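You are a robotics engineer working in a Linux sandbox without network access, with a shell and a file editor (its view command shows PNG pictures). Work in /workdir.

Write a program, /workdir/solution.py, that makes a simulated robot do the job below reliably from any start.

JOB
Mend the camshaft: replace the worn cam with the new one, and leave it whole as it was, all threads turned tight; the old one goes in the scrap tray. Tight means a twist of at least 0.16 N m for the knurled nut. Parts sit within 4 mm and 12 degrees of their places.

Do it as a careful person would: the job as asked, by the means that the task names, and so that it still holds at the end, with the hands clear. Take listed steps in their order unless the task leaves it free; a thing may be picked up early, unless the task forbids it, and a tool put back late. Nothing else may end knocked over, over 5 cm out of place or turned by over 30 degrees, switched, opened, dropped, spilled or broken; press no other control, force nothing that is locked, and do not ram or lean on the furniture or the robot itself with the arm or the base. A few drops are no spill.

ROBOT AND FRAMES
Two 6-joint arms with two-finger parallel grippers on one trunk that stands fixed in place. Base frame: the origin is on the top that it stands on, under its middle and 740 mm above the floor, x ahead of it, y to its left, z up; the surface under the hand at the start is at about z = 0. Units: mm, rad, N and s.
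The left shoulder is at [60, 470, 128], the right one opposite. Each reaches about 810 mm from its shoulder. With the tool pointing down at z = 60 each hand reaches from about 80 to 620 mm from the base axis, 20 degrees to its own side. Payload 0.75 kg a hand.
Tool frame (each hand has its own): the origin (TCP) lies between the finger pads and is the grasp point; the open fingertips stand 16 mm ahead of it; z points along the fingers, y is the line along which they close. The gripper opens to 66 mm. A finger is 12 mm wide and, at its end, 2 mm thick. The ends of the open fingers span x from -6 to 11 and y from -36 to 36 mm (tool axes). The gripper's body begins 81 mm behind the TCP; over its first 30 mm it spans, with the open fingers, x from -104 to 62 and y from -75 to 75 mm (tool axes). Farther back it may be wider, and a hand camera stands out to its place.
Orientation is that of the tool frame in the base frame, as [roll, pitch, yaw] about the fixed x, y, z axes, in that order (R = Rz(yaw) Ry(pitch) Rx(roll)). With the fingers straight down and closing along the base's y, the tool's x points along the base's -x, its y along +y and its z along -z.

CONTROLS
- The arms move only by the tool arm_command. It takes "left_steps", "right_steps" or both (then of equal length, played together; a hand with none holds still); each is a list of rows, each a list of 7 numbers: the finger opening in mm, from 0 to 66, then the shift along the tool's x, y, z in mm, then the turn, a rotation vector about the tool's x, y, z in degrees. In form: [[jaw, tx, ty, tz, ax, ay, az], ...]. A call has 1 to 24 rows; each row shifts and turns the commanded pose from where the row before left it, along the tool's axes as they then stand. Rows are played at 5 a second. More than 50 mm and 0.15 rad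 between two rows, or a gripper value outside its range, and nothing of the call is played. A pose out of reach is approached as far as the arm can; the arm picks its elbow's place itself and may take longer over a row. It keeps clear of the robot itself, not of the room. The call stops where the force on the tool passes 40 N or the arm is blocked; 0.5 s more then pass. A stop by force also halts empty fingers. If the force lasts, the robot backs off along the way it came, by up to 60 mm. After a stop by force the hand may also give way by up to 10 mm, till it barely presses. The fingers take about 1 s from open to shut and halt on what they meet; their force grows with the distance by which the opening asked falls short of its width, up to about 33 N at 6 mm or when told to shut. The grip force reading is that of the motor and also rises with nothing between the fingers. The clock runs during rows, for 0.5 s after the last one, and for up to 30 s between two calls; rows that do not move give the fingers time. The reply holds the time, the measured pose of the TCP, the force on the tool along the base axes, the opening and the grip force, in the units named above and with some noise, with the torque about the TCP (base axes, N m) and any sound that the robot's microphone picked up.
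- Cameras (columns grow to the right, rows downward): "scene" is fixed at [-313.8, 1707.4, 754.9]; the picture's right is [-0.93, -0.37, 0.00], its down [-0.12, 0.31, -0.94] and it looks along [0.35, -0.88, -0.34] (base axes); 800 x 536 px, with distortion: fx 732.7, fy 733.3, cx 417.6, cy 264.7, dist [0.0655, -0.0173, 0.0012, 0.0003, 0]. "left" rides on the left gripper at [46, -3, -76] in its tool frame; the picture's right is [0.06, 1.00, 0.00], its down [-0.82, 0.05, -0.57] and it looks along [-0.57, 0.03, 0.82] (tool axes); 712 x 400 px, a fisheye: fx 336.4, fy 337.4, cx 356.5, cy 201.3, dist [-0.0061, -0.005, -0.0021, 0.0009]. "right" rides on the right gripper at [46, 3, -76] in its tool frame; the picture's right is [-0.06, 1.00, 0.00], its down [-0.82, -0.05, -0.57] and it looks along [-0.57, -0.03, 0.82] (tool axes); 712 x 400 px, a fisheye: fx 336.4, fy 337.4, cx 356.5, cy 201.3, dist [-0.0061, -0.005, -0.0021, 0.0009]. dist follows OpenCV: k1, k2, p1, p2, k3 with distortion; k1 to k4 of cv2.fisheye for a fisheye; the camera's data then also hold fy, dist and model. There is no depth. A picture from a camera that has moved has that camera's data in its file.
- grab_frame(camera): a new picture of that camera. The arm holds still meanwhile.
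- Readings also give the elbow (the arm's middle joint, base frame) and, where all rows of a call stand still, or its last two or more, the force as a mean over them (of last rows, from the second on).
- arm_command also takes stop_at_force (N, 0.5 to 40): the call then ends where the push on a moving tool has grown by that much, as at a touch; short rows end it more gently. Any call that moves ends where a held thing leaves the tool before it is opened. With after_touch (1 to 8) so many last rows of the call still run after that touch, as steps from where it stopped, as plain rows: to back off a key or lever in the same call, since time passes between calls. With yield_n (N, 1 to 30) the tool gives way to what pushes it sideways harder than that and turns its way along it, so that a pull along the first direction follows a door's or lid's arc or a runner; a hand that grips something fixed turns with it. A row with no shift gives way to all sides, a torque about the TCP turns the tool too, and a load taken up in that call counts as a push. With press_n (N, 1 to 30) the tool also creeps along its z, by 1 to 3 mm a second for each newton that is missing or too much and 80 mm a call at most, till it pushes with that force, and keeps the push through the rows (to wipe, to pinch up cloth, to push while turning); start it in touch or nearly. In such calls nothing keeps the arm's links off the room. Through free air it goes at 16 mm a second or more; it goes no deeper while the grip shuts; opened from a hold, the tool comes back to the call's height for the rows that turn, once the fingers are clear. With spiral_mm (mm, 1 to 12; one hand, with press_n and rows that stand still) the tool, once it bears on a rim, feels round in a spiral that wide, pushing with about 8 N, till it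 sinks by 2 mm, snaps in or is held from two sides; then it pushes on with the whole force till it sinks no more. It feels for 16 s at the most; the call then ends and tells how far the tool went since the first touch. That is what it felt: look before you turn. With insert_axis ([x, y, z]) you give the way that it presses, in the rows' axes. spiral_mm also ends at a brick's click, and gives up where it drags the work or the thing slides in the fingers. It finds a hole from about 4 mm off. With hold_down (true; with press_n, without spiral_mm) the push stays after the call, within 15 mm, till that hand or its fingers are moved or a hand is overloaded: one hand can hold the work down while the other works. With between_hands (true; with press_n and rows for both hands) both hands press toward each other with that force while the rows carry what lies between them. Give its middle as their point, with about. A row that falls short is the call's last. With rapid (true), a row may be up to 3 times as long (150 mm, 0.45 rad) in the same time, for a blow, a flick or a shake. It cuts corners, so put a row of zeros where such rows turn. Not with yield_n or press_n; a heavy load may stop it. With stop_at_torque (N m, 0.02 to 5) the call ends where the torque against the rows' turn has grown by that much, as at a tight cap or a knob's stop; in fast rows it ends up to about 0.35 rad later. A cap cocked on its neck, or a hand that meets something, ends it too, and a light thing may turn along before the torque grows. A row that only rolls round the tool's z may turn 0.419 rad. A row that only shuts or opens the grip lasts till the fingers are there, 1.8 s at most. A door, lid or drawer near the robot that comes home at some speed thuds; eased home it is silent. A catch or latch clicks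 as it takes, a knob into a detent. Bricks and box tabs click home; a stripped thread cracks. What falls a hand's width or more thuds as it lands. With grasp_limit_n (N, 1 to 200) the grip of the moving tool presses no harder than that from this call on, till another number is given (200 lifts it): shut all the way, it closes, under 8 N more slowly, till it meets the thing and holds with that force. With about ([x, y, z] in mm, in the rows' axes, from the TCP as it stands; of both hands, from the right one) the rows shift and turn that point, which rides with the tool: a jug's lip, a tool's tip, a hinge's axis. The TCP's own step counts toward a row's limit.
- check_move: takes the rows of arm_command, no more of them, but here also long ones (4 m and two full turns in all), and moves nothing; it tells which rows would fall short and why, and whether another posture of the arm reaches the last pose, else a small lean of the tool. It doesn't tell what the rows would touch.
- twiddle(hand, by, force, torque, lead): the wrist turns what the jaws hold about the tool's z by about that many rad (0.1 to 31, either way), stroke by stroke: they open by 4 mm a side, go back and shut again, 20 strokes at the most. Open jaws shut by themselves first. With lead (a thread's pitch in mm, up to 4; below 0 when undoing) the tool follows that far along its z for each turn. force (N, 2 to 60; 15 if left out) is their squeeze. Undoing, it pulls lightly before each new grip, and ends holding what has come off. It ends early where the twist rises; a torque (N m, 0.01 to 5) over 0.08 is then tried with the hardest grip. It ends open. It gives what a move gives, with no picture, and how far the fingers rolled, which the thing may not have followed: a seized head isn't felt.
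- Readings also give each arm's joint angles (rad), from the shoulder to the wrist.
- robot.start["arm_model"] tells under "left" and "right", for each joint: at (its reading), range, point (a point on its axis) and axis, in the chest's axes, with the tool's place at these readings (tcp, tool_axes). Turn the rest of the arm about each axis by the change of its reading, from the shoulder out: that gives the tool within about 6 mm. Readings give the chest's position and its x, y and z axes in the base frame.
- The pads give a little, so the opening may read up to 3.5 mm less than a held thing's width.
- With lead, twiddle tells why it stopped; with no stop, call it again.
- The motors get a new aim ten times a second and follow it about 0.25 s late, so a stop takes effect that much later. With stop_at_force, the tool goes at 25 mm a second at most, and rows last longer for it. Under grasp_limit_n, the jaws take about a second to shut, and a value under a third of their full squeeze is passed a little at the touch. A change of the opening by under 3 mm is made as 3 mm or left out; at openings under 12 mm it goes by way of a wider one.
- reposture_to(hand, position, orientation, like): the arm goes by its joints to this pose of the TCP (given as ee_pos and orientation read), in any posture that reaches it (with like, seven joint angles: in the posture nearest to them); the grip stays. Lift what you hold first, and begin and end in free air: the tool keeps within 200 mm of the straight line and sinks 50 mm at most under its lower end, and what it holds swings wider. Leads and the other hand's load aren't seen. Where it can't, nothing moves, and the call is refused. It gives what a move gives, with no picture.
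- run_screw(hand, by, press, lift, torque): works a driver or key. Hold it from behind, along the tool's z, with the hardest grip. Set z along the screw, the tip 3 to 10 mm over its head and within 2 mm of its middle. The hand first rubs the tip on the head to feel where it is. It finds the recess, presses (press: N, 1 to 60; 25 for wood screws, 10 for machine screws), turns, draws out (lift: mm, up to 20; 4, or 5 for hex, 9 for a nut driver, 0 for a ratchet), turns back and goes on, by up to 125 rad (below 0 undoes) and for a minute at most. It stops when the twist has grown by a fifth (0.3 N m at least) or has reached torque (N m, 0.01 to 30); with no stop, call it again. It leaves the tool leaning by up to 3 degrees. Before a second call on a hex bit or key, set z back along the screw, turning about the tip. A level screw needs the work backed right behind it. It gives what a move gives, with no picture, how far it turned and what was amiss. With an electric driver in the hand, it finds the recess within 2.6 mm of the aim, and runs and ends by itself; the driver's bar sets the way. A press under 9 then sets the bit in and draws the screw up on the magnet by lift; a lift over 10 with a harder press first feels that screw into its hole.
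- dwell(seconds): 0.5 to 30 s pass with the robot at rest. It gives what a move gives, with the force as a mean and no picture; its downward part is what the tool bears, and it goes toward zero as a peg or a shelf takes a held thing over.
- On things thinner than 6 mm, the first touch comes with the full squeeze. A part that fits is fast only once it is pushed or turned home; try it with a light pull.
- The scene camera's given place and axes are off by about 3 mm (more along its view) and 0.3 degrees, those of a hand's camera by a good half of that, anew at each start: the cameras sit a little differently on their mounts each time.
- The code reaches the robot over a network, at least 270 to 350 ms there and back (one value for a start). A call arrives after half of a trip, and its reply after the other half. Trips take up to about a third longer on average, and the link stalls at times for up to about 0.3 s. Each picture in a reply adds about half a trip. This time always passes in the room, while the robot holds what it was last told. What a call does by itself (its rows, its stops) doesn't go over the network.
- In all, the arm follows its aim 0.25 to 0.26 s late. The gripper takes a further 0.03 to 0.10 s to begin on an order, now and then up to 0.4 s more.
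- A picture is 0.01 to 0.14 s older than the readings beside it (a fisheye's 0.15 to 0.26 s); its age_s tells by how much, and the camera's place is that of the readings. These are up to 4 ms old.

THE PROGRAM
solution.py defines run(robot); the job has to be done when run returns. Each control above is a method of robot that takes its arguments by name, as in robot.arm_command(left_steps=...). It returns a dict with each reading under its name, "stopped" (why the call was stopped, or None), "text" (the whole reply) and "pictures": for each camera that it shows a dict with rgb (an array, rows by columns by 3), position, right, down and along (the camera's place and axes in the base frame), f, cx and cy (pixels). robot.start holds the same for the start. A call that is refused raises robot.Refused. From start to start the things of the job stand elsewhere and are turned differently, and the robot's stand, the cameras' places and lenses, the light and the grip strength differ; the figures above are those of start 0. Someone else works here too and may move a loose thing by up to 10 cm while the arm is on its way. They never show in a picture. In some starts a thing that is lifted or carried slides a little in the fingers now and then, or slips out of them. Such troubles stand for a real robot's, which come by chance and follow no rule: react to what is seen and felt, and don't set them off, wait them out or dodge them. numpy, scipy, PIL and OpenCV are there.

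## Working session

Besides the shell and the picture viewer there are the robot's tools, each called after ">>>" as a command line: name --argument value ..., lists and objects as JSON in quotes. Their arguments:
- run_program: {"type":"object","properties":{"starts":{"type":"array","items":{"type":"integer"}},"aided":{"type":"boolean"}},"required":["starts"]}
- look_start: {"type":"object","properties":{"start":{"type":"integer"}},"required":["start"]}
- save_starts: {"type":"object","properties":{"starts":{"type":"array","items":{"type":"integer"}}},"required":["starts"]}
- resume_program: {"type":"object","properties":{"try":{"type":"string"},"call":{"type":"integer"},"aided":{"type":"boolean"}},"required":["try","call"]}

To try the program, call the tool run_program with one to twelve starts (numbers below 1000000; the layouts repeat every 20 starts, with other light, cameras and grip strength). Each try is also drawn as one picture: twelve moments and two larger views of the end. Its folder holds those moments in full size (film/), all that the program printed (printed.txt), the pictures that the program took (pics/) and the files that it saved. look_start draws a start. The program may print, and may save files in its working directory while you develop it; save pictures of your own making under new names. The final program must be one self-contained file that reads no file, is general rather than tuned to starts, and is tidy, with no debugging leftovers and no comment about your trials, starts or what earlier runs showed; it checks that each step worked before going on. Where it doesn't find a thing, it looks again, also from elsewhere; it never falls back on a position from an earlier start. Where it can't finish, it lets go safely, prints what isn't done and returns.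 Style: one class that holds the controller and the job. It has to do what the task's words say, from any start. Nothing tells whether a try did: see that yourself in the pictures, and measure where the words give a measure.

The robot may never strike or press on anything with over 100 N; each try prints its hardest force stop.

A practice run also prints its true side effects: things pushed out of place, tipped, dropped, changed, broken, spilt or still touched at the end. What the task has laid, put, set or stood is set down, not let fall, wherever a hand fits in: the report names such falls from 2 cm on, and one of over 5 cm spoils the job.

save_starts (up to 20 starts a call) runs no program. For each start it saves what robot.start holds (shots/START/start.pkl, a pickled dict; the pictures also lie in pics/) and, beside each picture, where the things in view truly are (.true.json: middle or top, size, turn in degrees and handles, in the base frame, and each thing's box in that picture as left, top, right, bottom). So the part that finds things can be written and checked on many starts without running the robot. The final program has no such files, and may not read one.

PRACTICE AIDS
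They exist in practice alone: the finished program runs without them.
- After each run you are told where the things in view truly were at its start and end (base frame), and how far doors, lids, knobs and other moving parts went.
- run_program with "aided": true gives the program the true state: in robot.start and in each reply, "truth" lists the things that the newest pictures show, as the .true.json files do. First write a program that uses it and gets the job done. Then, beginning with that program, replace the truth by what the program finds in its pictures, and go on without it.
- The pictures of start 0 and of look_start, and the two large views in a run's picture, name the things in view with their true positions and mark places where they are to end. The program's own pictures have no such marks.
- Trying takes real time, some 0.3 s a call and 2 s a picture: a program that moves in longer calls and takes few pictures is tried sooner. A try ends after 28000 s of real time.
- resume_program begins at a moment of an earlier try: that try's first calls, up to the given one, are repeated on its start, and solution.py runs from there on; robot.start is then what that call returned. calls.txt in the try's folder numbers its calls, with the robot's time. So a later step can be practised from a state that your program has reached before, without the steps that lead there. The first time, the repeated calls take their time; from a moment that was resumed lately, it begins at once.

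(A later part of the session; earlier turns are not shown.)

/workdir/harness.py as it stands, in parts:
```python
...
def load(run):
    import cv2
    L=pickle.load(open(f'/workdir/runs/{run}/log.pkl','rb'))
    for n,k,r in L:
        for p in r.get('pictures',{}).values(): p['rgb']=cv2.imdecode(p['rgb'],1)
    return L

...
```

```bash
cd /workdir && cat p9_job.py; cat dev.py harness.py trace.py build.py
```

```text
    # ------------------------------------------------------------ the steps

    def find_fallen(self, part):
        """Find a part that has slipped out of the fingers: back on the shaft, or anywhere else."""
        self.set_jaw(self.busy, OPEN)
        fell_from = part.place
        if np.hypot(*fell_from[:2, 3]) < 30:
            heights = [NUT_START] if part is self.nut else [part.seat[2, 3], HEX_TOP]
            for yaw in (0, 0.6):
                views = [self.face_shaft(self.viewpoint(np.eye(4), yaw, 25, ABOVE_STUD + 30))]
                for height in heights:
                    if self.sight(views, part, upright(0, 0, height, heading(fell_from)), 0) and on_shaft(part):
                        return
        part.place = fell_from
        self.search(part)

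    def park(self, part):
        if on_shaft(part):
            self.take_off(part)
            self.set_down(self.left)

    def in_tray(self, part):
        return gap_to_box(carry(invert(self.tray.place), part.place[:3, 3] + UP), TRAY) == 0

    def scrap(self, part):
        if on_shaft(part):
            self.take_off(part)
            self.set_down(self.left, self.right, part.grips[0])
        if not self.in_tray(part):
            self.fetch(self.right, part, part.grips)
            self.put_in_tray(self.right)

    def mount(self, part):
        if on_shaft(part):
            miss = between(part.seat, part.place)
            if part is self.nut or abs(miss[2]) < 4 and (abs(miss[5]) < 0.2 or not part.lobed):
                return
            self.park(part)
        self.fetch(self.left, part, shaft_grips(part, part.seat))
        self.put_on(part)
        self.leave_shaft()

    def fasten(self, nut):
        for _ in range(3):
            self.mount(nut)
            self.reach_down_shaft(nut)
            if self.do_up_nut():
                return self.leave_shaft()
            self.leave_shaft()
            self.park(nut)
        raise Stuck("the nut jams before it is down")

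    def persist(self, step, part):
        """Do a step with a part; whenever the part slips out of the fingers, find it and take the step up again."""
        for _ in range(6):
            try:
                return step(part)
            except Dropped:
                self.find_fallen(part)
        raise Stuck(f"the {part.name} keeps slipping out of the fingers")

    def let_go(self):
        """Leave whatever is held in a safe place, and take the hands away."""
        arm = self.busy
        if arm is None:
            return
        over_shaft = np.hypot(*self.where(arm)[:2, 3]) < 15 and self.where(arm)[2, 3] < STUD_TOP + TIP + 5
        if arm.load and not over_shaft:
            try:
                self.set_down(arm)
            except Dropped:
                pass
        arm.load = None
        self.set_jaw(arm, OPEN)
        if over_shaft:
            self.leave_shaft()
        self.retire(arm)

    def run(self):
        removals = [(self.park, part, "take off the") for part in (self.nut, *self.upper_parts)]
        mountings = [(self.mount, part, "fit the") for part in (self.new, *self.upper_parts[::-1])]
        to_do = [*removals, (self.scrap, self.worn, "scrap the"), *mountings, (self.fasten, self.nut, "tighten the")]
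        try:
            self.get_bearings()
            while to_do:
                self.persist(*to_do[0][:2])
                to_do.pop(0)
        except (Stuck, self.robot.Refused) as trouble:
            print(f"Stopped: {trouble}. Not done: " + ", ".join(f"{words} {part.name}" for _, part, words in to_do) + ".")
        try:
            self.let_go()
        except (Stuck, self.robot.Refused) as trouble:
            print(f"The hands could not be taken away: {trouble}.")


def run(robot):
    CamshaftRepair(robot).run()
for f in ('core','harness','trace'): exec(open('/workdir/%s.py'%f).read())
def run(robot): main(robot,body)
TAIL=0
def body(r):
    j=CamshaftRepair(r); trace(j); j.run()
import pickle, numpy as np, time
class Logged:
    """records every call and reply"""
    def __init__(s, robot):
        s.job=None; s.states={}; s.robot=robot; s.Refused=robot.Refused; s.start=robot.start; s.log=[('start',{},robot.start)]
    def snap(s):
        if s.job: s.states[len(s.log)-1]=snapshot(s.job)
    def __getattr__(s,name):
        def call(**kw):
            s.snap(); r=getattr(s.robot,name)(**kw); s.log.append((name,kw,r)); return r
        return call
    def save(s):
        import cv2
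        s.snap(); pickle.dump(s.states,open('states.pkl','wb'))
        out=[]
        for n,k,r in s.log:
            r=dict(r); r['pictures']={c:dict(p,rgb=cv2.imencode('.png',p['rgb'])[1]) for c,p in r.get('pictures',{}).items()}; out.append((n,k,r))
        pickle.dump(out,open('log.pkl','wb'))
def load(run):
    import cv2
    L=pickle.load(open(f'/workdir/runs/{run}/log.pkl','rb'))
    for n,k,r in L:
        for p in r.get('pictures',{}).values(): p['rgb']=cv2.imdecode(p['rgb'],1)
    return L

def main(robot,body):
    """runs body(logged robot); prints go to out.txt, only the last lines are shown"""
    import contextlib,traceback
    r=Logged(robot)
    with open('out.txt','w') as f, contextlib.redirect_stdout(f):
        try: body(r)
        except Exception: print(traceback.format_exc()[-900:])
    r.save(); L=open('out.txt').readlines(); print(''.join([l for l in L if 'DROPPED' in l or l.startswith(('Stopped','The hands'))]+(L[-3:] if any('Traceback' in l for l in L) else []))[-700:])
TAIL=3


KEEP=('prior','prior_covariance','errors','covariance','sightings','sag','friction','aim','jaw','grip','joints','width')
def snapshot(j):
    import copy
    return dict(arms=[dict({k:copy.copy(getattr(a,k)) for k in KEEP},load=a.load and a.load.name) for a in (j.left,j.right)],
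                places=[t.place for t in j.things],busy=j.busy and j.busy.hand,table=copy.copy(j.table))
def restore(cls,robot,run,call):
    """a controller in the state that it had after this call of an earlier run"""
    now=robot.start; robot.start=first_start(run); j=cls(robot); robot.start=now
    s=pickle.load(open(f'/workdir/runs/{run}/states.pkl','rb'))[call]
    for a,d in zip((j.left,j.right),s['arms']):
        vars(a).update(d); a.load=next((t for t in j.things if getattr(t,'name',0)==d['load']),None) if d['load'] else None
    for t,p in zip(j.things,s['places']): t.place=p
    j.busy=s['busy'] and getattr(j,s['busy']); j.table=s['table']
    if 'left_ee_pos' in now: j.take_in(now)
    else: j.reply=dict(time=0)
    return j

def first_start(run):
    import glob,os
    for d in sorted(glob.glob('/workdir/runs/*_'+run.split('_')[1]),reverse=True):
        if os.path.basename(d)<=run and os.path.exists(d+'/log.pkl'):
            s=load(os.path.basename(d))[0][2]
            if s.get('time')==0: return s
# dev tracing: wraps the controller's methods and prints what they did
np.set_printoptions(precision=1,suppress=True,linewidth=200)
def fmt(b): return '%s%s'%(np.round(b[:3],1),np.round(np.degrees(b[3:]),1))
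def short(v):
    if isinstance(v,Record): return getattr(v,'hand',None) or getattr(v,'name',None) or 'view'
    if isinstance(v,np.ndarray): return '(%.0f %.0f %.1f %.0f)'%(*v[:3,3],np.degrees(heading(v) if v[2,2]>0 else wrap(heading(v)+np.pi))) if v.shape==(4,4) else 'arr'
    if isinstance(v,list): return 'views'
    if isinstance(v,(float,np.floating)): return '%.1f'%v
    return str(v)[:30]
def trace(j,only=None,quiet=('where','take_in','read_pose','world_in','clearance','station','viewpoint','route','follow','command','swing','describe','best_grip','anchor','sight_anywhere','run','persist','shut_on','in_tray','wind_nut','cells_at','shift_frame')):
    depth=[0]; j.robot.job=j
    def wrapm(name,f):
        def g(*a,**k):
            n=len(j.robot.log) if hasattr(j.robot,'log') else j.robot.i
            leaf=name in ('regrip_nut','thread_on','pull_tight','slide','set_jaw','roll','sight','sight_load','sight_housing','choose_spot','sight_fingers','look','move_load','grasp','release','travel')
            head='  '*depth[0]+name+' '+' '.join(map(short,a))
            if not leaf: print('#%d %.0fs'%(n,j.reply['time']),head)
            depth[0]+=1; hide=name in ('regrip_nut','travel','move_load','grasp','release'); depth.append(hide)
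            try: r=f(*a,**k)
            except Dropped:
                if name in('slide','set_jaw','thread_on'): print('#%d DROPPED in'%n,name,short(j.where(j.busy)),j.reply.get('time'))
                raise
            finally: depth[0]-=1; depth.pop()
            if leaf and name!='look' and not any(depth[1:]):
                x=''
                if name in('slide','travel'): x=fmt(between(a[1],j.where(a[0])))
                if name=='move_load': x=fmt(between(raised(a[1],a[2]-a[1][2,3]),j.where(a[0])@a[0].grip))
                if name in('slide','move_load'): x+=' F%s'%np.round(j.reply[a[0].hand+'_contact_force']).astype(int)
                if name in('set_jaw','grasp'): x='w %.1f'%a[0].width
                if name in('roll','pull_tight','thread_on'): x='q6 %.2f T %s '%(j.left.joints[5],j.reply['left_torque'][2])+short(j.where(j.left))
                if name=='sight_load': x=fmt(between(pointing_down((0,0,0),0),pointing_down((0,0,0),0)@a[0].arm.grip@np.diag([-1.,1,-1,1])))
                if name.startswith('sight') and FITS: x+=' fit %d %.2f %s'%(FITS[-1].good,FITS[-1].share,fmt(FITS[-1].step)); FITS.clear()
                if name=='sight' and r: x+=short(a[1].place)
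                if j.reply.get('stopped'): x+=' STOP '+str(j.reply['stopped'])[:60]
                print('#%d'%n,head,'->',short(r),x)
            return r
        return g
    for name in dir(type(j)):
        if not name.startswith('_') and name not in quiet and (only is None or name in only): setattr(j,name,wrapm(name,getattr(j,name)))
FITS=[]; _fe=fit_thing
def fit_thing(*a,**k):
    f=_fe(*a,**k); FITS.append(f); FITS.sort(key=lambda f:(f.sure,f.good)); return f
import glob
out=''
for f in sorted(glob.glob('/workdir/p[0-9]_*.py')):
    t=open(f).read().strip('\n'); out+=('' if not out else '\n\n' if t.startswith(' ') else '\n\n\n')+t
open('/workdir/core.py','w').write(out+'\n')
```

```bash
cd /workdir && cat drops.py dbg.py rep.py mont.py ed.py; python3 drops.py 022; python3 drops.py 024; ls runs | tail -30
```

```text
import sys,re,glob,numpy as np
from harness import load
for f in sorted(sum([glob.glob('runs/'+a+'*/out.txt') for a in sys.argv[1:]],[])):
    run=f.split('/')[1]; idx=[int(m) for m in re.findall(r'#(\d+) DROPPED',open(f).read())]
    if not idx: continue
    L=load(run)
    for i in idx:
        print(run,i)
        for m in range(i-2,i+3):
            n,k,r=L[m]; h='right' if 'right_steps' in k or k.get('hand')=='right' or k.get('camera')=='right' else 'left'
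            p=np.array(r.get(h+'_ee_pos',[0,0,0]))
            near=[(t['name'][:9],t['centre'],t['yaw'],t['tilt']) for t in r.get('truth',[]) if 'centre' in t and t['size'][0]<60 and np.hypot(*(np.array(t['centre'])-p)[:2])<70 and (t['centre'][2]>p[2]-40 or t['centre'][2]<30)]
            print('  ',m,n[:7],len(k.get(h+'_steps',[])),r.get('time'),p,r.get(h+'_width'),near,(r.get('stopped')or'')[:50],[v for kk,v in r.items() if 'heard' in kk])
from core import *
import core
from mont import mont
np.set_printoptions(precision=2,suppress=True,linewidth=220)
def overlay(pic,view,items,s=2,box=None):
    im=pic['rgb'][...,::-1].copy()
    im[cv2.morphologyEx(view.clear,cv2.MORPH_GRADIENT,np.ones((2,2)))>0]=(255,0,255)
    im=cv2.resize(im,None,fx=s,fy=s,interpolation=cv2.INTER_CUBIC)
    for pose,pts,col in items:
        for u in project(view,carry(pose,pts)):
            if abs(u).max()<3000: cv2.circle(im,tuple(np.round(((u+.5)*s-.5)*16).astype(int)),16,col,-1,cv2.LINE_AA,4)
    if box is not None:
        c=project(view,box[0][:3,3]); x,y=int(np.clip(c[0]-box[1]/2,0,712-box[1])*s),int(np.clip(c[1]-box[2]/2,0,400-box[2])*s); im=im[y:y+int(box[2]*s),x:x+int(box[1]*s)]
    return im
def outl(outline,pose): return np.vstack([e[0] for e in outline(invert(pose)[:3,3])])
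def campose(p): return framed(p['position'],[p['right'],p['down'],p['along']])
class Fake:
    def __init__(s,start): s.start=start

class EndOfLog(Exception): pass
class Replay:
    """plays logged replies back in order"""
    class Refused(Exception): pass
    def __init__(s,L): s.L=L; s.i=0; s.start=L[0][2]
    def __getattr__(s,name):
        def call(**kw):
            s.i+=1
            if s.i>=len(s.L): raise EndOfLog
            assert s.L[s.i][0]==name,(s.i,s.L[s.i][0],name)
            return s.L[s.i][2]
        return call
import pickle
LAY=pickle.load(open('/workdir/layouts.pkl','rb'))
def true_place(t,shaft):
    """truth record -> pose in the housing frame"""
    if 'top' in t: return upright(t['top'][0]-shaft[0],t['top'][1]-shaft[1],0,np.radians(t['yaw']))
    a=np.radians(t['yaw']-90*(t['name']!='scrap tray')); c=np.array(t['centre'],float)-[shaft[0],shaft[1],0]
    if t['name'].endswith('cam'): c[:2]-=4*np.array([np.cos(a),np.sin(a)])
    return upright(c[0],c[1],c[2]-t['size'][2]/2,a)
def shaft_of(run): return np.array(LAY[int(run.split('start')[1])%20]['cam switch housing']['centre'][:2])-[12,0]
def fmt(b): return '%s %s'%(np.round(b[:3],1),np.round(np.degrees(b[3:]),1))
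import sys,pickle
from harness import load
L=load(sys.argv[1])
for i in range(int(sys.argv[2]),int(sys.argv[3])+1):
    n,k,r=L[i]
    k={a:(('%d rows '%len(b))+str([round(x,1) for x in b[0]]) if a.endswith('steps') else b) for a,b in k.items()}
    print('#',i,n,str(k)[:150]); 
    t=r.get('text','')
    print('   ',' | '.join(l for l in t.split('\n') if not l.startswith(('right','chest','left_elbow','left_orient','left joints allow')))[:int(sys.argv[4]) if len(sys.argv)>4 else 500])
import cv2,numpy as np,sys,glob
def mont(files,out,cols=2,scale=1.0,crop=None):
    ims=[]
    for f in files:
        im=cv2.imread(f) if isinstance(f,str) else f
        if crop: im=im[crop[1]:crop[3],crop[0]:crop[2]]
        im=cv2.resize(im,None,fx=scale,fy=scale,interpolation=cv2.INTER_CUBIC if scale>1 else cv2.INTER_AREA)
        if isinstance(f,str): cv2.putText(im,f.split('/')[-1],(3,14),0,0.5,(255,255,0),1)
        ims.append(im)
    h=max(i.shape[0] for i in ims); w=max(i.shape[1] for i in ims)
    ims=[cv2.copyMakeBorder(i,0,h-i.shape[0],0,w-i.shape[1],0) for i in ims]
    while len(ims)%cols: ims.append(ims[0]*0)
    cv2.imwrite(out,np.vstack([np.hstack(ims[i:i+cols]) for i in range(0,len(ims),cols)]))
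if __name__=='__main__':
    mont(sys.argv[4:],sys.argv[1],int(sys.argv[2]),float(sys.argv[3]))
def sub(f,*pairs):
    s=open(f).read()
    for a,b in zip(pairs[::2],pairs[1::2]):
        assert a in s,(f,a); s=s.replace(a,b)
    open(f,'w').write(s)
def between_marks(f,a,b,new):
    s=open(f).read(); i=s.index(a); k=s.index(b,i) if b else len(s); open(f,'w').write(s[:i]+new+s[k:])
022_start23 80
   78 repostu 0 165.4 [171.3  95.2 184.9] 0.0 [('yellow ca', [143.0, 88.0, 149.0], -29.0, 0), ('knurled n', [145.0, 91.0, 172.0], -123.0, 0)]  []
   79 arm_com 4 167.1 [170.8  96.6 191.5] 0.0 [('knurled n', [145.0, 91.0, 172.0], -123.0, 0)]  []
   80 arm_com 4 168.7 [171.2  96.7 208.5] 0.0 [('knurled n', [145.0, 91.0, 172.0], -123.0, 0)]  []
   81 arm_com 1 170.5 [171.3  96.5 210.1] 65.8 [('knurled n', [145.0, 91.0, 172.0], -123.0, 0)]  []
   82 arm_com 19 175.1 [122.9  88.3 217.9] 65.8 []  []
022_start23 109
   107 repostu 0 221.8 [122.9  84.6 183.7] 0.0 [('yellow ca', [143.0, 83.0, 149.0], -28.0, 0), ('knurled n', [144.0, 87.0, 172.0], 137.0, 0)]  []
   108 arm_com 4 223.5 [123.   85.6 189.5] 0.0 [('knurled n', [144.0, 87.0, 172.0], 137.0, 0)]  []
   109 arm_com 4 225.1 [122.7  85.7 208.7] 0.0 [('knurled n', [144.0, 87.0, 172.0], 137.0, 0)]  []
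   110 arm_com 1 226.9 [122.6  85.8 210.1] 66.1 [('knurled n', [144.0, 87.0, 172.0], 137.0, 0)]  []
   111 arm_com 6 228.9 [123.4  90.2 218.8] 66.1 []  []
024_start23 255
   253 arm_com 4 504.4 [-49.9 188.8  17.2] 65.8 [('cam space', [-49.0, 195.0, 5.0], 150.0, 0)]  []
   254 arm_com 1 506.0 [-54.4 191.   17.1] 30.8 [('cam space', [-53.0, 198.0, 5.0], 150.0, 0)]  []
   255 arm_com 5 508.5 [-49.9 187.   57.3] 0.0 [('cam space', [-52.0, 194.0, 16.0], 63.0, 90)] stopped in row 5 (left hand): the held thing left  []
   256 repostu 0 509.6 [-49.6 186.6  57.3] 0.0 [('cam space', [-52.0, 194.0, 16.0], 63.0, 90)]  []
   257 arm_com 1 511.4 [-49.4 185.7  57.1] 66.1 [('cam space', [-52.0, 194.0, 16.0], 63.0, 90)]  []
024_start26 80
   78 arm_com 4 169.3 [205.4 240.7 119.5] 32.3 [('knurled n', [206.0, 238.0, 106.0], 138.0, 0)]  []
   79 grab_fr 0 None [0 0 0] None []  []
   80 arm_com 6 172.2 [205.3 242.6  39.3] 0.0 [('knurled n', [211.0, 218.0, 17.0], -163.0, 90)] stopped in row 6 (left hand): the held thing left  []
   81 repostu 0 173.2 [204.9 242.4  39.3] 0.0 [('knurled n', [211.0, 218.0, 17.0], -163.0, 90)]  []
   82 arm_com 1 175.1 [204.9 242.3  39.4] 66.0 [('knurled n', [211.0, 218.0, 17.0], -163.0, 90)]  []
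024_start28 105
   103 arm_com 4 216.2 [143.7  40.9 153. ] 41.9 [('green cam', [142.0, 45.0, 128.0], -150.0, 0), ('cam space', [144.0, 41.0, 138.0], -90.0, 0)]  []
   104 arm_com 1 217.6 [143.5  40.5 153. ] 30.8 [('green cam', [142.0, 44.0, 128.0], -150.0, 0), ('cam space', [144.0, 42.0, 138.0], -92.0, 0)]  []
   105 arm_com 8 220.4 [143.2  41.6 208.4] 0.0 [] stopped in row 8 (left hand): the held thing left  []
   106 repostu 0 221.4 [143.4  41.  208.4] 0.0 []  []
   107 arm_com 1 223.2 [143.2  41.8 208.8] 66.0 []  []
016_start28
017_start20
017_start25
017_start28
018_start20
019_start20
020_start20
021_start20
022_start20
022_start21
022_start22
022_start23
023_start22
023_start23
024_start23
024_start24
024_start25
024_start26
024_start27
024_start28
024_start29
024_start30
024_start31
024_start32
025_start26
026_start24
027_start25
028_start24
029_start24
030_start25
```

```bash
cd /workdir && python3 build.py; cp dev.py solution.py; grep -n -A14 DROPPED runs/024_start28/out.txt | cut -c1-170 | head -40; ls runs/024_start28 runs/024_start28/pics | head -30; python3 - <<'E'
from harness import load
L=load('024_start26')
print(L[80][2]['text'][:1500])
print(L[80][2]['truth'])
E
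```

```text
89:#105 DROPPED in slide (3 0 205.3 0) 221.4
90-#107 221s find_fallen upper spacer
91-#107   set_jaw left 66.0 -> None w 66.0
92-#108 223s   face_shaft (-25 0 220.0 0)
93-#108     travel left (-25 0 220.0 0) -> None [-0.2 -0.4  0. ][-0.2 -0.1  0. ]
94-#110     sight_housing view -> True  fit 122 0.84 [-0.4 -0.1  0.5][-0.   0.   0.1]
95-#110   sight views upper spacer (0 0 133.0 0) 0 -> True  fit 55 0.61 [-1.4 -0.3  4.2][ 0.1  0.  -0. ](-1 -0 137.1 0)
96-#110 225s park upper spacer
97-#110 225s   take_off upper spacer
98-#110 225s     reach_down_shaft upper spacer
99-#110 225s       face_shaft (-22 -0 217.5 0)
100-#110         travel left (-22 -0 217.5 0) -> None [ 1.9 -0.2 -0.3][-0.1 -0.1  0.2]
101-#112         sight_housing view -> True  fit 118 0.82 [-0.3 -0.   0.5][ 0.1  0.  -0.2]
102-#112       slide left (2 0 207.5 0) -> True [0.1 0.7 1.3][-0.1  0.1  0.2] F[-1  1  1]
103-#113       slide left (2 0 168.6 0) 100 -> True [0.2 0.8 0.3][ 0.1 -0.2 -0.1] F[0 0 2]
runs/024_start28:
calls.txt
film
film.png
log.pkl
out.txt
pics
printed.txt
solution.py
states.pkl

runs/024_start28/pics:
000_left.json
000_left.png
000_right.json
000_right.png
000_scene.json
000_scene.png
007_right.json
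007_right.png
008_right.json
008_right.png
011_right.json
011_right.png
013_right.json
013_right.png
016_right.json
016_right.png
018_right.json
018_right.png
time: 172.2
left_ee_pos: [205.3, 242.6, 39.3]
left_orientation: [-3.119, -0.019, 2.168]
left_contact_force: [-1.7, 2.3, -0.4]
left_torque: [-0.25, -0.08, 0.06]
left_width: 0.0
left_finger_force: 22.7
left_joint angles: [0.986, -0.056, 0.0, 2.32, 0.028, 0.897, -0.007]
left_elbow: [84.1, 434.0, 431.1]
right_ee_pos: [258.0, -474.7, 330.2]
right_orientation: [-3.123, 0.0, -2.604]
right_contact_force: [-0.8, 0.7, 0.0]
right_torque: [-0.01, -0.01, 0.0]
right_width: 66.0
right_finger_force: 0.1
right_joint angles: [-0.007, -0.473, 0.0, 1.677, -0.017, 1.929, -0.552]
right_elbow: [-24.0, -469.0, 422.0]
left joints allow a turn about the tool's z of: [2.967, -2.967]
chest position: [0.1, 0.0, 128.1]
chest axes: [[1.0, 0.0, 0.0], [0.0, 1.0, 0.0], [0.0, 0.0, 1.0]]
stopped in row 6 (left hand): the held thing left the tool; the commanded pose is now the measured one
[{'name': 'blue cam', 'centre': [290.0, 92.0, 65.0], 'size': [46.0, 54.0, 11.0], 'yaw': -90.0, 'tilt': 0, 'foot_top_z': [60.0, 71.0]}, {'name': 'cam spacer', 'centre': [294.0, 92.0, 76.0], 'size': [32.0, 32.0, 10.0], 'yaw': -90.0, 'tilt': 0, 'foot_top_z': [71.0, 81.0]}, {'name': 'white cam', 'centre': [296.0, 95.0, 86.0], 'size': [46.0, 54.0, 11.0], 'yaw': 150.0, 'tilt': 0, 'foot_top_z': [81.0, 92.0]}, {'name': 'cam spacer', 'centre': [294.0, 92.0, 97.0], 'size': [32.0, 32.0, 10.0], 'yaw': -90.0, 'tilt': 0, 'foot_top_z': [92.0, 102.0]}, {'name': 'new cam', 'centre': [156.0, -110.0, 6.0], 'size': [46.0, 54.0, 11.0], 'yaw': -67.0, 'tilt': 0, 'foot_top_z': [0.0, 11.0]}, {'name': 'cam spacer', 'centre': [294.0, 92.0, 117.0], 'size': [32.0, 32.0, 10.0], 'yaw': -90.0, 'tilt':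 0, 'foot_top_z': [112.0, 122.0]}, {'name': 'green cam', 'centre': [292.0, 95.0, 128.0], 'size': [46.0, 54.0, 11.0], 'yaw': -150.0, 'tilt': 0, 'foot_top_z': [122.0, 133.0]}, {'name': 'cam spacer', 'centre': [294.0, 92.0, 138.0], 'size': [32.0, 32.0, 10.0], 'yaw': -90.0, 'tilt': 0, 'foot_top_z': [133.0, 143.0]}, {'name': 'yellow cam', 'centre': [292.0, 88.0, 149.0], 'size': [46.0, 54.0, 11.0], 'yaw': -30.0, 'tilt': 0, 'foot_top_z': [143.0, 154.0]}, {'name': 'knurled nut', 'centre': [211.0, 218.0, 17.0], 'size': [34.0, 34.0, 17.0], 'yaw': -163.0, 'tilt': 90, 'foot_top_z': [-6.0, 40.0]}, {'name': 'worn cam', 'centre': [296.0, 88.0, 107.0], 'size': [46.0, 54.0, 11.0], 'yaw': 30.0, 'tilt': 0, 'foot_top_z': [101.0, 112.0]}, {'name': 'cam switch housing', 'centre': [306.0, 91.0, 85.0], 'size': [170.0, 160.0, 171.0], 'yaw': -90.0, 'tilt': 0, 'foot_top_z': [0.0, 171.0]}, {'name': 'timing chart', 'centre': [457.0, 429.0, 133.0], 'size': [420.0, 193.0, 265.0], 'yaw': -76.0, 'tilt': 0, 'foot_top_z': [0.0, 265.0]}, {'name': 'scrap tray', 'centre': [456.0, -100.0, 18.0], 'size': [130.0, 110.0, 35.0], 'yaw': -77.0, 'tilt': 0, 'foot_top_z': [0.0, 35.0]}]
```

>>> run_program --starts '[33,34,35,36,37,38,39,40,41,43,44,45]' --aided true

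```text
start 33: the program ran to its end; ended at 715 s after 351 calls; force stops 0; side effects: none; picture: runs/031_start33/film.png
truly, at the start (base frame, mm): blue cam middle [341.0, 40.0, 65.0], turned -90.0 degrees; cam spacer middle [345.0, 40.0, 76.0], turned -90.0 degrees; white cam middle [347.0, 43.0, 86.0], turned 150.0 degrees; cam spacer middle [345.0, 40.0, 97.0], turned -90.0 degrees; new cam middle [369.0, -116.0, 6.0], turned 146.0 degrees; cam spacer middle [345.0, 40.0, 117.0], turned -90.0 degrees; green cam middle [343.0, 43.0, 128.0], turned -150.0 degrees; cam spacer middle [345.0, 40.0, 138.0], turned -90.0 degrees; yellow cam middle [343.0, 37.0, 149.0], turned -30.0 degrees; knurled nut middle [345.0, 40.0, 165.0], turned -90.0 degrees; worn cam middle [347.0, 37.0, 107.0], turned 30.0 degrees; scrap tray top [174.0, -131.0, 4.0], turned -126.0 degrees; cam switch housing middle [357.0, 40.0, 85.0], turned -90.0 degrees; scrap tray middle [174.0, -131.0, 18.0], turned -126.0 degrees
truly, at the end (base frame, mm): blue cam middle [339.0, 42.0, 65.0], turned -91.0 degrees; cam spacer middle [343.0, 42.0, 76.0], turned -91.0 degrees; white cam middle [345.0, 45.0, 86.0], turned 149.0 degrees; cam spacer middle [343.0, 42.0, 97.0], turned -91.0 degrees; new cam middle [345.0, 38.0, 107.0], turned 31.0 degrees; cam spacer middle [343.0, 41.0, 118.0], turned -91.0 degrees; green cam middle [341.0, 45.0, 128.0], turned -150.0 degrees; cam spacer middle [343.0, 42.0, 139.0], turned -91.0 degrees; yellow cam middle [341.0, 38.0, 149.0], turned -32.0 degrees; knurled nut middle [343.0, 42.0, 163.0], turned -169.0 degrees; worn cam middle [174.0, -126.0, 10.0], turned 171.0 degrees; scrap tray top [174.0, -131.0, 4.0], turned -126.0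 degrees

start 34: the program ran to its end; ended at 717 s after 353 calls; force stops 0; side effects: none; picture: runs/031_start34/film.png
truly, at the start (base frame, mm): blue cam middle [141.0, 40.0, 65.0], turned -90.0 degrees; white cam middle [147.0, 43.0, 86.0], turned 150.0 degrees; cam spacer middle [145.0, 40.0, 97.0], turned -90.0 degrees; new cam middle [4.0, -112.0, 6.0], turned -58.0 degrees; green cam middle [143.0, 43.0, 128.0], turned -150.0 degrees; cam spacer middle [145.0, 40.0, 138.0], turned -90.0 degrees; yellow cam middle [143.0, 37.0, 149.0], turned -30.0 degrees; knurled nut middle [145.0, 40.0, 165.0], turned -90.0 degrees; worn cam middle [147.0, 37.0, 107.0], turned 30.0 degrees; scrap tray top [257.0, -194.0, 4.0], turned -90.0 degrees; cam switch housing middle [157.0, 40.0, 85.0], turned -90.0 degrees; scrap tray middle [257.0, -194.0, 18.0], turned -90.0 degrees; timing chart middle [370.0, 327.0, 133.0], turned -94.0 degrees
truly, at the end (base frame, mm): blue cam middle [140.0, 41.0, 65.0], turned -90.0 degrees; cam spacer middle [144.0, 41.0, 76.0], turned -90.0 degrees; white cam middle [146.0, 44.0, 86.0], turned 150.0 degrees; new cam middle [146.0, 38.0, 107.0], turned 30.0 degrees; green cam middle [142.0, 44.0, 128.0], turned -149.0 degrees; cam spacer middle [144.0, 41.0, 138.0], turned -83.0 degrees; yellow cam middle [142.0, 38.0, 149.0], turned -31.0 degrees; knurled nut middle [144.0, 41.0, 165.0], turned 150.0 degrees; worn cam middle [263.0, -202.0, 10.0], turned 61.0 degrees; scrap tray top [257.0, -198.0, 4.0], turned -90.0 degrees; timing chart middle [370.0, 327.0, 133.0], turned -94.0 degrees; scrap tray middle [257.0, -198.0, 18.0], turned -90.0 degrees

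start 35: the program ran to its end; ended at 658 s after 330 calls; force stops 0; side effects: none; picture: runs/031_start35/film.png
truly, at the start (base frame, mm): blue cam middle [291.0, 90.0, 65.0], turned -90.0 degrees; cam spacer middle [295.0, 90.0, 76.0], turned -90.0 degrees; white cam middle [297.0, 93.0, 86.0], turned 150.0 degrees; cam spacer middle [295.0, 90.0, 97.0], turned -90.0 degrees; new cam middle [152.0, 2.0, 6.0], turned 76.0 degrees; cam spacer middle [295.0, 90.0, 117.0], turned -90.0 degrees; green cam middle [293.0, 93.0, 128.0], turned -150.0 degrees; cam spacer middle [295.0, 90.0, 138.0], turned -90.0 degrees; yellow cam middle [293.0, 87.0, 149.0], turned -30.0 degrees; knurled nut middle [295.0, 90.0, 165.0], turned -90.0 degrees; worn cam middle [297.0, 87.0, 107.0], turned 30.0 degrees; scrap tray top [435.0, -154.0, 4.0], turned -77.0 degrees; cam switch housing middle [307.0, 90.0, 85.0], turned -90.0 degrees; timing chart middle [539.0, 327.0, 133.0], turned -91.0 degrees
truly, at the end (base frame, mm): blue cam middle [290.0, 91.0, 65.0], turned -90.0 degrees; cam spacer middle [294.0, 91.0, 76.0], turned -90.0 degrees; white cam middle [296.0, 95.0, 86.0], turned 150.0 degrees; cam spacer middle [294.0, 91.0, 97.0], turned -90.0 degrees; new cam middle [296.0, 88.0, 107.0], turned 30.0 degrees; cam spacer middle [293.0, 92.0, 117.0], turned -93.0 degrees; green cam middle [292.0, 95.0, 128.0], turned -149.0 degrees; cam spacer middle [293.0, 92.0, 138.0], turned -104.0 degrees; yellow cam middle [292.0, 88.0, 149.0], turned -31.0 degrees; knurled nut middle [294.0, 91.0, 165.0], turned -152.0 degrees; worn cam middle [444.0, -159.0, 10.0], turned 71.0 degrees; timing chart middle [539.0, 327.0, 133.0], turned -91.0 degrees

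start 36: the program ran to its end; ended at 757 s after 361 calls; force stops 0; side effects: none; picture: runs/031_start36/film.png
truly, at the start (base frame, mm): blue cam middle [291.0, 90.0, 65.0], turned -90.0 degrees; cam spacer middle [295.0, 90.0, 76.0], turned -90.0 degrees; white cam middle [297.0, 94.0, 86.0], turned 150.0 degrees; cam spacer middle [295.0, 90.0, 97.0], turned -90.0 degrees; new cam middle [116.0, -27.0, 6.0], turned -81.0 degrees; cam spacer middle [295.0, 90.0, 117.0], turned -90.0 degrees; green cam middle [293.0, 94.0, 128.0], turned -150.0 degrees; cam spacer middle [295.0, 90.0, 138.0], turned -90.0 degrees; yellow cam middle [293.0, 87.0, 149.0], turned -30.0 degrees; knurled nut middle [295.0, 90.0, 165.0], turned -90.0 degrees; worn cam middle [297.0, 87.0, 107.0], turned 30.0 degrees; scrap tray top [353.0, -261.0, 4.0], turned -123.0 degrees; cam switch housing middle [307.0, 90.0, 85.0], turned -90.0 degrees; scrap tray middle [353.0, -261.0, 18.0], turned -123.0 degrees; timing chart middle [478.0, 442.0, 133.0], turned -74.0 degrees
truly, at the end (base frame, mm): blue cam middle [287.0, 94.0, 65.0], turned -91.0 degrees; cam spacer middle [291.0, 94.0, 76.0], turned -91.0 degrees; white cam middle [293.0, 97.0, 86.0], turned 149.0 degrees; new cam middle [293.0, 90.0, 107.0], turned 30.0 degrees; green cam middle [289.0, 97.0, 128.0], turned -151.0 degrees; yellow cam middle [289.0, 91.0, 149.0], turned -32.0 degrees; knurled nut middle [291.0, 94.0, 163.0], turned -167.0 degrees; worn cam middle [366.0, -266.0, 10.0], turned 61.0 degrees; scrap tray top [353.0, -261.0, 4.0], turned -123.0 degrees; timing chart middle [478.0, 442.0, 133.0], turned -74.0 degrees; scrap tray middle [353.0, -261.0, 18.0], turned -123.0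 degrees

start 37: the program ran to its end; ended at 659 s after 327 calls; force stops 0; side effects: none; picture: runs/031_start37/film.png
truly, at the start (base frame, mm): blue cam middle [291.0, 90.0, 65.0], turned -90.0 degrees; cam spacer middle [295.0, 90.0, 76.0], turned -90.0 degrees; white cam middle [297.0, 93.0, 86.0], turned 150.0 degrees; cam spacer middle [295.0, 90.0, 97.0], turned -90.0 degrees; new cam middle [115.0, -99.0, 6.0], turned 1.0 degrees; green cam middle [293.0, 93.0, 128.0], turned -150.0 degrees; cam spacer middle [295.0, 90.0, 138.0], turned -90.0 degrees; yellow cam middle [293.0, 87.0, 149.0], turned -30.0 degrees; knurled nut middle [295.0, 90.0, 165.0], turned -90.0 degrees; worn cam middle [297.0, 87.0, 107.0], turned 30.0 degrees; scrap tray top [401.0, -219.0, 4.0], turned -70.0 degrees; cam switch housing middle [307.0, 90.0, 85.0], turned -90.0 degrees; scrap tray middle [401.0, -219.0, 18.0], turned -70.0 degrees; timing chart middle [527.0, 428.0, 133.0], turned -83.0 degrees
truly, at the end (base frame, mm): blue cam middle [288.0, 93.0, 65.0], turned -91.0 degrees; white cam middle [294.0, 96.0, 86.0], turned 149.0 degrees; new cam middle [294.0, 89.0, 107.0], turned 30.0 degrees; green cam middle [290.0, 96.0, 128.0], turned -150.0 degrees; yellow cam middle [290.0, 89.0, 149.0], turned -30.0 degrees; knurled nut middle [292.0, 93.0, 165.0], turned 163.0 degrees; worn cam middle [410.0, -216.0, 10.0], turned 139.0 degrees; scrap tray top [401.0, -220.0, 4.0], turned -70.0 degrees; timing chart middle [527.0, 428.0, 133.0], turned -83.0 degrees; scrap tray middle [401.0, -220.0, 18.0], turned -70.0 degrees

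start 38: the program ran to its end; ended at 723 s after 367 calls; force stops 1, the hardest at 40 N; side effects: none; picture: runs/031_start38/film.png
truly, at the start (base frame, mm): blue cam middle [191.0, 90.0, 65.0], turned -90.0 degrees; cam spacer middle [195.0, 90.0, 76.0], turned -90.0 degrees; white cam middle [197.0, 93.0, 86.0], turned 150.0 degrees; cam spacer middle [195.0, 90.0, 97.0], turned -90.0 degrees; new cam middle [319.0, -61.0, 6.0], turned 25.0 degrees; cam spacer middle [195.0, 90.0, 117.0], turned -90.0 degrees; green cam middle [193.0, 93.0, 128.0], turned -150.0 degrees; cam spacer middle [195.0, 90.0, 138.0], turned -90.0 degrees; yellow cam middle [193.0, 87.0, 149.0], turned -30.0 degrees; knurled nut middle [195.0, 90.0, 165.0], turned -90.0 degrees; worn cam middle [197.0, 87.0, 107.0], turned 30.0 degrees; scrap tray top [117.0, -141.0, 4.0], turned -89.0 degrees; cam switch housing middle [207.0, 90.0, 85.0], turned -90.0 degrees; timing chart middle [403.0, 458.0, 133.0], turned -81.0 degrees
truly, at the end (base frame, mm): blue cam middle [188.0, 94.0, 65.0], turned -92.0 degrees; cam spacer middle [192.0, 94.0, 76.0], turned -92.0 degrees; white cam middle [194.0, 97.0, 86.0], turned 148.0 degrees; cam spacer middle [192.0, 94.0, 97.0], turned -92.0 degrees; new cam middle [194.0, 91.0, 107.0], turned 28.0 degrees; cam spacer middle [191.0, 94.0, 117.0], turned -93.0 degrees; green cam middle [190.0, 98.0, 128.0], turned -151.0 degrees; cam spacer middle [192.0, 94.0, 138.0], turned -98.0 degrees; yellow cam middle [190.0, 91.0, 149.0], turned -32.0 degrees; knurled nut middle [192.0, 94.0, 165.0], turned -154.0 degrees; worn cam middle [121.0, -147.0, 10.0], turned 61.0 degrees; scrap tray top [117.0, -141.0, 4.0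], turned -89.0 degrees; timing chart middle [403.0, 458.0, 133.0], turned -81.0 degrees
#257 DROPPED in slide (13 194 56.1 -150) 507.1

start 39: the program ran to its end; ended at 601 s after 301 calls; force stops 0; side effects: none; picture: runs/031_start39/film.png
truly, at the start (base frame, mm): blue cam middle [191.0, 90.0, 65.0], turned -90.0 degrees; cam spacer middle [195.0, 90.0, 76.0], turned -90.0 degrees; white cam middle [197.0, 93.0, 86.0], turned 150.0 degrees; cam spacer middle [195.0, 90.0, 97.0], turned -90.0 degrees; new cam middle [237.0, -65.0, 6.0], turned -168.0 degrees; cam spacer middle [195.0, 90.0, 117.0], turned -90.0 degrees; green cam middle [193.0, 93.0, 128.0], turned -150.0 degrees; cam spacer middle [195.0, 90.0, 138.0], turned -90.0 degrees; yellow cam middle [193.0, 87.0, 149.0], turned -30.0 degrees; knurled nut middle [195.0, 90.0, 165.0], turned -90.0 degrees; worn cam middle [197.0, 87.0, 107.0], turned 30.0 degrees; scrap tray top [145.0, -209.0, 4.0], turned -114.0 degrees; cam switch housing middle [207.0, 90.0, 85.0], turned -90.0 degrees; timing chart middle [351.0, 431.0, 133.0], turned -79.0 degrees; scrap tray middle [145.0, -209.0, 18.0], turned -114.0 degrees
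truly, at the end (base frame, mm): blue cam middle [191.0, 90.0, 65.0], turned -90.0 degrees; cam spacer middle [195.0, 90.0, 76.0], turned -90.0 degrees; white cam middle [197.0, 94.0, 86.0], turned 150.0 degrees; cam spacer middle [195.0, 90.0, 97.0], turned -90.0 degrees; new cam middle [197.0, 87.0, 107.0], turned 31.0 degrees; cam spacer middle [194.0, 90.0, 117.0], turned -96.0 degrees; green cam middle [192.0, 94.0, 128.0], turned -149.0 degrees; cam spacer middle [194.0, 90.0, 138.0], turned -90.0 degrees; yellow cam middle [193.0, 87.0, 149.0], turned -30.0 degrees; knurled nut middle [67.0, 0.0, 9.0], turned -7.0 degrees; worn cam middle [143.0, -209.0, 10.0], turned -136.0 degrees; scrap tray top [145.0, -209.0, 4.0], turned -114.0 degrees; timing chart middle [351.0, 431.0, 133.0], turned -79.0 degrees; scrap tray middle [145.0, -209.0, 18.0], turned -114.0 degrees
Stopped: the nut could not be gripped. Not done: tighten the nut.

start 40: the program ran to its end; ended at 1161 s after 556 calls; force stops 0; side effects: none; picture: runs/031_start40/film.png
truly, at the start (base frame, mm): blue cam middle [241.0, 90.0, 65.0], turned -90.0 degrees; cam spacer middle [245.0, 90.0, 76.0], turned -90.0 degrees; white cam middle [247.0, 93.0, 86.0], turned 150.0 degrees; cam spacer middle [245.0, 90.0, 97.0], turned -90.0 degrees; new cam middle [215.0, -130.0, 6.0], turned 144.0 degrees; cam spacer middle [245.0, 90.0, 117.0], turned -90.0 degrees; green cam middle [243.0, 93.0, 128.0], turned -150.0 degrees; cam spacer middle [245.0, 90.0, 138.0], turned -90.0 degrees; yellow cam middle [243.0, 87.0, 149.0], turned -30.0 degrees; knurled nut middle [245.0, 90.0, 165.0], turned -90.0 degrees; worn cam middle [247.0, 87.0, 107.0], turned 30.0 degrees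; scrap tray top [415.0, -130.0, 4.0], turned -110.0 degrees; cam switch housing middle [257.0, 90.0, 85.0], turned -90.0 degrees; scrap tray middle [415.0, -130.0, 18.0], turned -110.0 degrees; timing chart middle [410.0, 460.0, 133.0], turned -108.0 degrees
truly, at the end (base frame, mm): blue cam middle [241.0, 90.0, 65.0], turned -90.0 degrees; cam spacer middle [245.0, 90.0, 76.0], turned -90.0 degrees; white cam middle [247.0, 94.0, 86.0], turned 150.0 degrees; cam spacer middle [245.0, 90.0, 97.0], turned -90.0 degrees; new cam middle [247.0, 87.0, 107.0], turned 30.0 degrees; cam spacer middle [245.0, 90.0, 117.0], turned -90.0 degrees; green cam middle [243.0, 94.0, 128.0], turned -150.0 degrees; cam spacer middle [245.0, 90.0, 138.0], turned -91.0 degrees; yellow cam middle [243.0, 86.0, 149.0], turned -31.0 degrees; knurled nut middle [141.0, 237.0, 17.0], turned 110.0 degrees; worn cam middle [418.0, -131.0, 10.0], turned 71.0 degrees; scrap tray top [415.0, -130.0, 4.0], turned -110.0 degrees; timing chart middle [410.0, 460.0, 133.0], turned -108.0 degrees
#282 DROPPED in slide (-74 162 128.8 -59) 559.9
Stopped: the nut could not be picked up. Not done: tighten the nut.

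start 41: the program ran to its end; ended at 687 s after 341 calls; force stops 0; side effects: none; picture: runs/031_start41/film.png
truly, at the start (base frame, mm): blue cam middle [141.0, 40.0, 65.0], turned -90.0 degrees; cam spacer middle [145.0, 40.0, 76.0], turned -90.0 degrees; white cam middle [147.0, 44.0, 86.0], turned 150.0 degrees; cam spacer middle [145.0, 40.0, 97.0], turned -90.0 degrees; new cam middle [182.0, -136.0, 6.0], turned -77.0 degrees; cam spacer middle [145.0, 40.0, 117.0], turned -90.0 degrees; green cam middle [143.0, 44.0, 128.0], turned -150.0 degrees; cam spacer middle [145.0, 40.0, 138.0], turned -90.0 degrees; yellow cam middle [143.0, 37.0, 149.0], turned -30.0 degrees; knurled nut middle [145.0, 40.0, 165.0], turned -90.0 degrees; worn cam middle [147.0, 37.0, 107.0], turned 30.0 degrees; scrap tray top [199.0, -305.0, 4.0], turned -102.0 degrees; timing chart middle [407.0, 348.0, 133.0], turned -92.0 degrees; scrap tray middle [199.0, -305.0, 18.0], turned -102.0 degrees; cam switch housing middle [157.0, 40.0, 85.0], turned -90.0 degrees
truly, at the end (base frame, mm): blue cam middle [140.0, 41.0, 65.0], turned -91.0 degrees; cam spacer middle [144.0, 41.0, 76.0], turned -91.0 degrees; white cam middle [146.0, 45.0, 86.0], turned 149.0 degrees; cam spacer middle [144.0, 41.0, 97.0], turned -91.0 degrees; new cam middle [146.0, 38.0, 107.0], turned 30.0 degrees; cam spacer middle [144.0, 41.0, 117.0], turned -99.0 degrees; green cam middle [142.0, 45.0, 128.0], turned -149.0 degrees; cam spacer middle [144.0, 42.0, 138.0], turned -90.0 degrees; yellow cam middle [142.0, 38.0, 149.0], turned -31.0 degrees; knurled nut middle [144.0, 41.0, 165.0], turned -140.0 degrees; worn cam middle [198.0, -312.0, 10.0], turned 51.0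 degrees; scrap tray top [199.0, -309.0, 4.0], turned -102.0 degrees; timing chart middle [407.0, 348.0, 133.0], turned -92.0 degrees; scrap tray middle [199.0, -309.0, 18.0], turned -102.0 degrees

start 43: the program ran to its end; ended at 723 s after 353 calls; force stops 0; side effects: none; picture: runs/031_start43/film.png
truly, at the start (base frame, mm): blue cam middle [141.0, 90.0, 65.0], turned -90.0 degrees; cam spacer middle [145.0, 90.0, 76.0], turned -90.0 degrees; white cam middle [147.0, 93.0, 86.0], turned 150.0 degrees; cam spacer middle [145.0, 90.0, 97.0], turned -90.0 degrees; new cam middle [208.0, -44.0, 6.0], turned -105.0 degrees; cam spacer middle [145.0, 90.0, 117.0], turned -90.0 degrees; green cam middle [143.0, 93.0, 128.0], turned -150.0 degrees; cam spacer middle [145.0, 90.0, 138.0], turned -90.0 degrees; yellow cam middle [143.0, 87.0, 149.0], turned -30.0 degrees; knurled nut middle [145.0, 90.0, 165.0], turned -90.0 degrees; worn cam middle [147.0, 87.0, 107.0], turned 30.0 degrees; scrap tray top [155.0, -231.0, 4.0], turned -22.0 degrees; cam switch housing middle [157.0, 90.0, 85.0], turned -90.0 degrees; timing chart middle [365.0, 450.0, 133.0], turned -99.0 degrees; scrap tray middle [155.0, -231.0, 18.0], turned -22.0 degrees
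truly, at the end (base frame, mm): blue cam middle [140.0, 92.0, 65.0], turned -91.0 degrees; cam spacer middle [144.0, 92.0, 76.0], turned -91.0 degrees; white cam middle [146.0, 95.0, 86.0], turned 149.0 degrees; cam spacer middle [144.0, 92.0, 97.0], turned -91.0 degrees; new cam middle [146.0, 88.0, 107.0], turned 30.0 degrees; cam spacer middle [143.0, 92.0, 117.0], turned -90.0 degrees; green cam middle [142.0, 95.0, 128.0], turned -150.0 degrees; cam spacer middle [143.0, 92.0, 138.0], turned -89.0 degrees; yellow cam middle [142.0, 88.0, 149.0], turned -30.0 degrees; knurled nut middle [144.0, 92.0, 165.0], turned -159.0 degrees; worn cam middle [161.0, -228.0, 10.0], turned 130.0 degrees; scrap tray top [155.0, -231.0, 4.0], turned -22.0 degrees; timing chart middle [365.0, 450.0, 133.0], turned -99.0 degrees; scrap tray middle [155.0, -231.0, 18.0], turned -22.0 degrees

start 44: the program ran to its end; ended at 721 s after 363 calls; force stops 1, the hardest at 40 N; side effects: none; picture: runs/031_start44/film.png
truly, at the start (base frame, mm): blue cam middle [191.0, 90.0, 65.0], turned -90.0 degrees; cam spacer middle [195.0, 90.0, 76.0], turned -90.0 degrees; white cam middle [197.0, 93.0, 86.0], turned 150.0 degrees; cam spacer middle [195.0, 90.0, 97.0], turned -90.0 degrees; new cam middle [40.0, -146.0, 6.0], turned -8.0 degrees; cam spacer middle [195.0, 90.0, 117.0], turned -90.0 degrees; green cam middle [193.0, 93.0, 128.0], turned -150.0 degrees; cam spacer middle [195.0, 90.0, 138.0], turned -90.0 degrees; yellow cam middle [193.0, 87.0, 149.0], turned -30.0 degrees; knurled nut middle [195.0, 90.0, 165.0], turned -90.0 degrees; worn cam middle [197.0, 87.0, 107.0], turned 30.0 degrees; scrap tray top [370.0, -232.0, 4.0], turned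 -75.0 degrees; timing chart middle [437.0, 343.0, 133.0], turned -92.0 degrees; cam switch housing middle [207.0, 90.0, 85.0], turned -90.0 degrees; scrap tray middle [370.0, -232.0, 18.0], turned -75.0 degrees
truly, at the end (base frame, mm): blue cam middle [190.0, 92.0, 65.0], turned -91.0 degrees; cam spacer middle [194.0, 92.0, 76.0], turned -91.0 degrees; white cam middle [196.0, 95.0, 86.0], turned 149.0 degrees; cam spacer middle [194.0, 92.0, 97.0], turned -91.0 degrees; new cam middle [196.0, 88.0, 107.0], turned 30.0 degrees; cam spacer middle [193.0, 92.0, 118.0], turned -98.0 degrees; green cam middle [192.0, 95.0, 128.0], turned -150.0 degrees; cam spacer middle [193.0, 92.0, 139.0], turned -91.0 degrees; yellow cam middle [191.0, 88.0, 149.0], turned -32.0 degrees; knurled nut middle [194.0, 92.0, 163.0], turned 145.0 degrees; worn cam middle [378.0, -232.0, 10.0], turned 81.0 degrees; timing chart middle [437.0, 343.0, 133.0], turned -92.0 degrees; scrap tray middle [370.0, -232.0, 18.0], turned -75.0 degrees

start 45: the program ran to its end; ended at 717 s after 353 calls; force stops 0; side effects: none; picture: runs/031_start45/film.png
truly, at the start (base frame, mm): blue cam middle [241.0, -10.0, 65.0], turned -90.0 degrees; cam spacer middle [245.0, -10.0, 76.0], turned -90.0 degrees; white cam middle [247.0, -6.0, 86.0], turned 150.0 degrees; cam spacer middle [245.0, -10.0, 97.0], turned -90.0 degrees; new cam middle [190.0, -198.0, 6.0], turned -7.0 degrees; cam spacer middle [245.0, -10.0, 117.0], turned -90.0 degrees; green cam middle [243.0, -6.0, 128.0], turned -150.0 degrees; cam spacer middle [245.0, -10.0, 138.0], turned -90.0 degrees; yellow cam middle [243.0, -13.0, 149.0], turned -30.0 degrees; knurled nut middle [245.0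, -10.0, 165.0], turned -90.0 degrees; worn cam middle [247.0, -13.0, 107.0], turned 30.0 degrees; scrap tray top [366.0, -218.0, 4.0], turned -122.0 degrees; scrap tray middle [366.0, -218.0, 18.0], turned -122.0 degrees; cam switch housing middle [257.0, -10.0, 85.0], turned -90.0 degrees; timing chart middle [494.0, 265.0, 133.0], turned -93.0 degrees
truly, at the end (base frame, mm): blue cam middle [240.0, -9.0, 65.0], turned -90.0 degrees; cam spacer middle [244.0, -9.0, 76.0], turned -90.0 degrees; white cam middle [246.0, -6.0, 86.0], turned 150.0 degrees; cam spacer middle [244.0, -9.0, 97.0], turned -90.0 degrees; new cam middle [246.0, -13.0, 107.0], turned 29.0 degrees; cam spacer middle [245.0, -9.0, 118.0], turned -90.0 degrees; green cam middle [242.0, -6.0, 128.0], turned -150.0 degrees; cam spacer middle [245.0, -10.0, 139.0], turned -91.0 degrees; yellow cam middle [243.0, -13.0, 149.0], turned -27.0 degrees; knurled nut middle [244.0, -9.0, 163.0], turned 127.0 degrees; worn cam middle [370.0, -216.0, 10.0], turned 62.0 degrees; scrap tray top [366.0, -215.0, 4.0], turned -122.0 degrees; timing chart middle [494.0, 265.0, 133.0], turned -93.0 degrees; scrap tray middle [366.0, -215.0, 18.0], turned -122.0 degrees
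```

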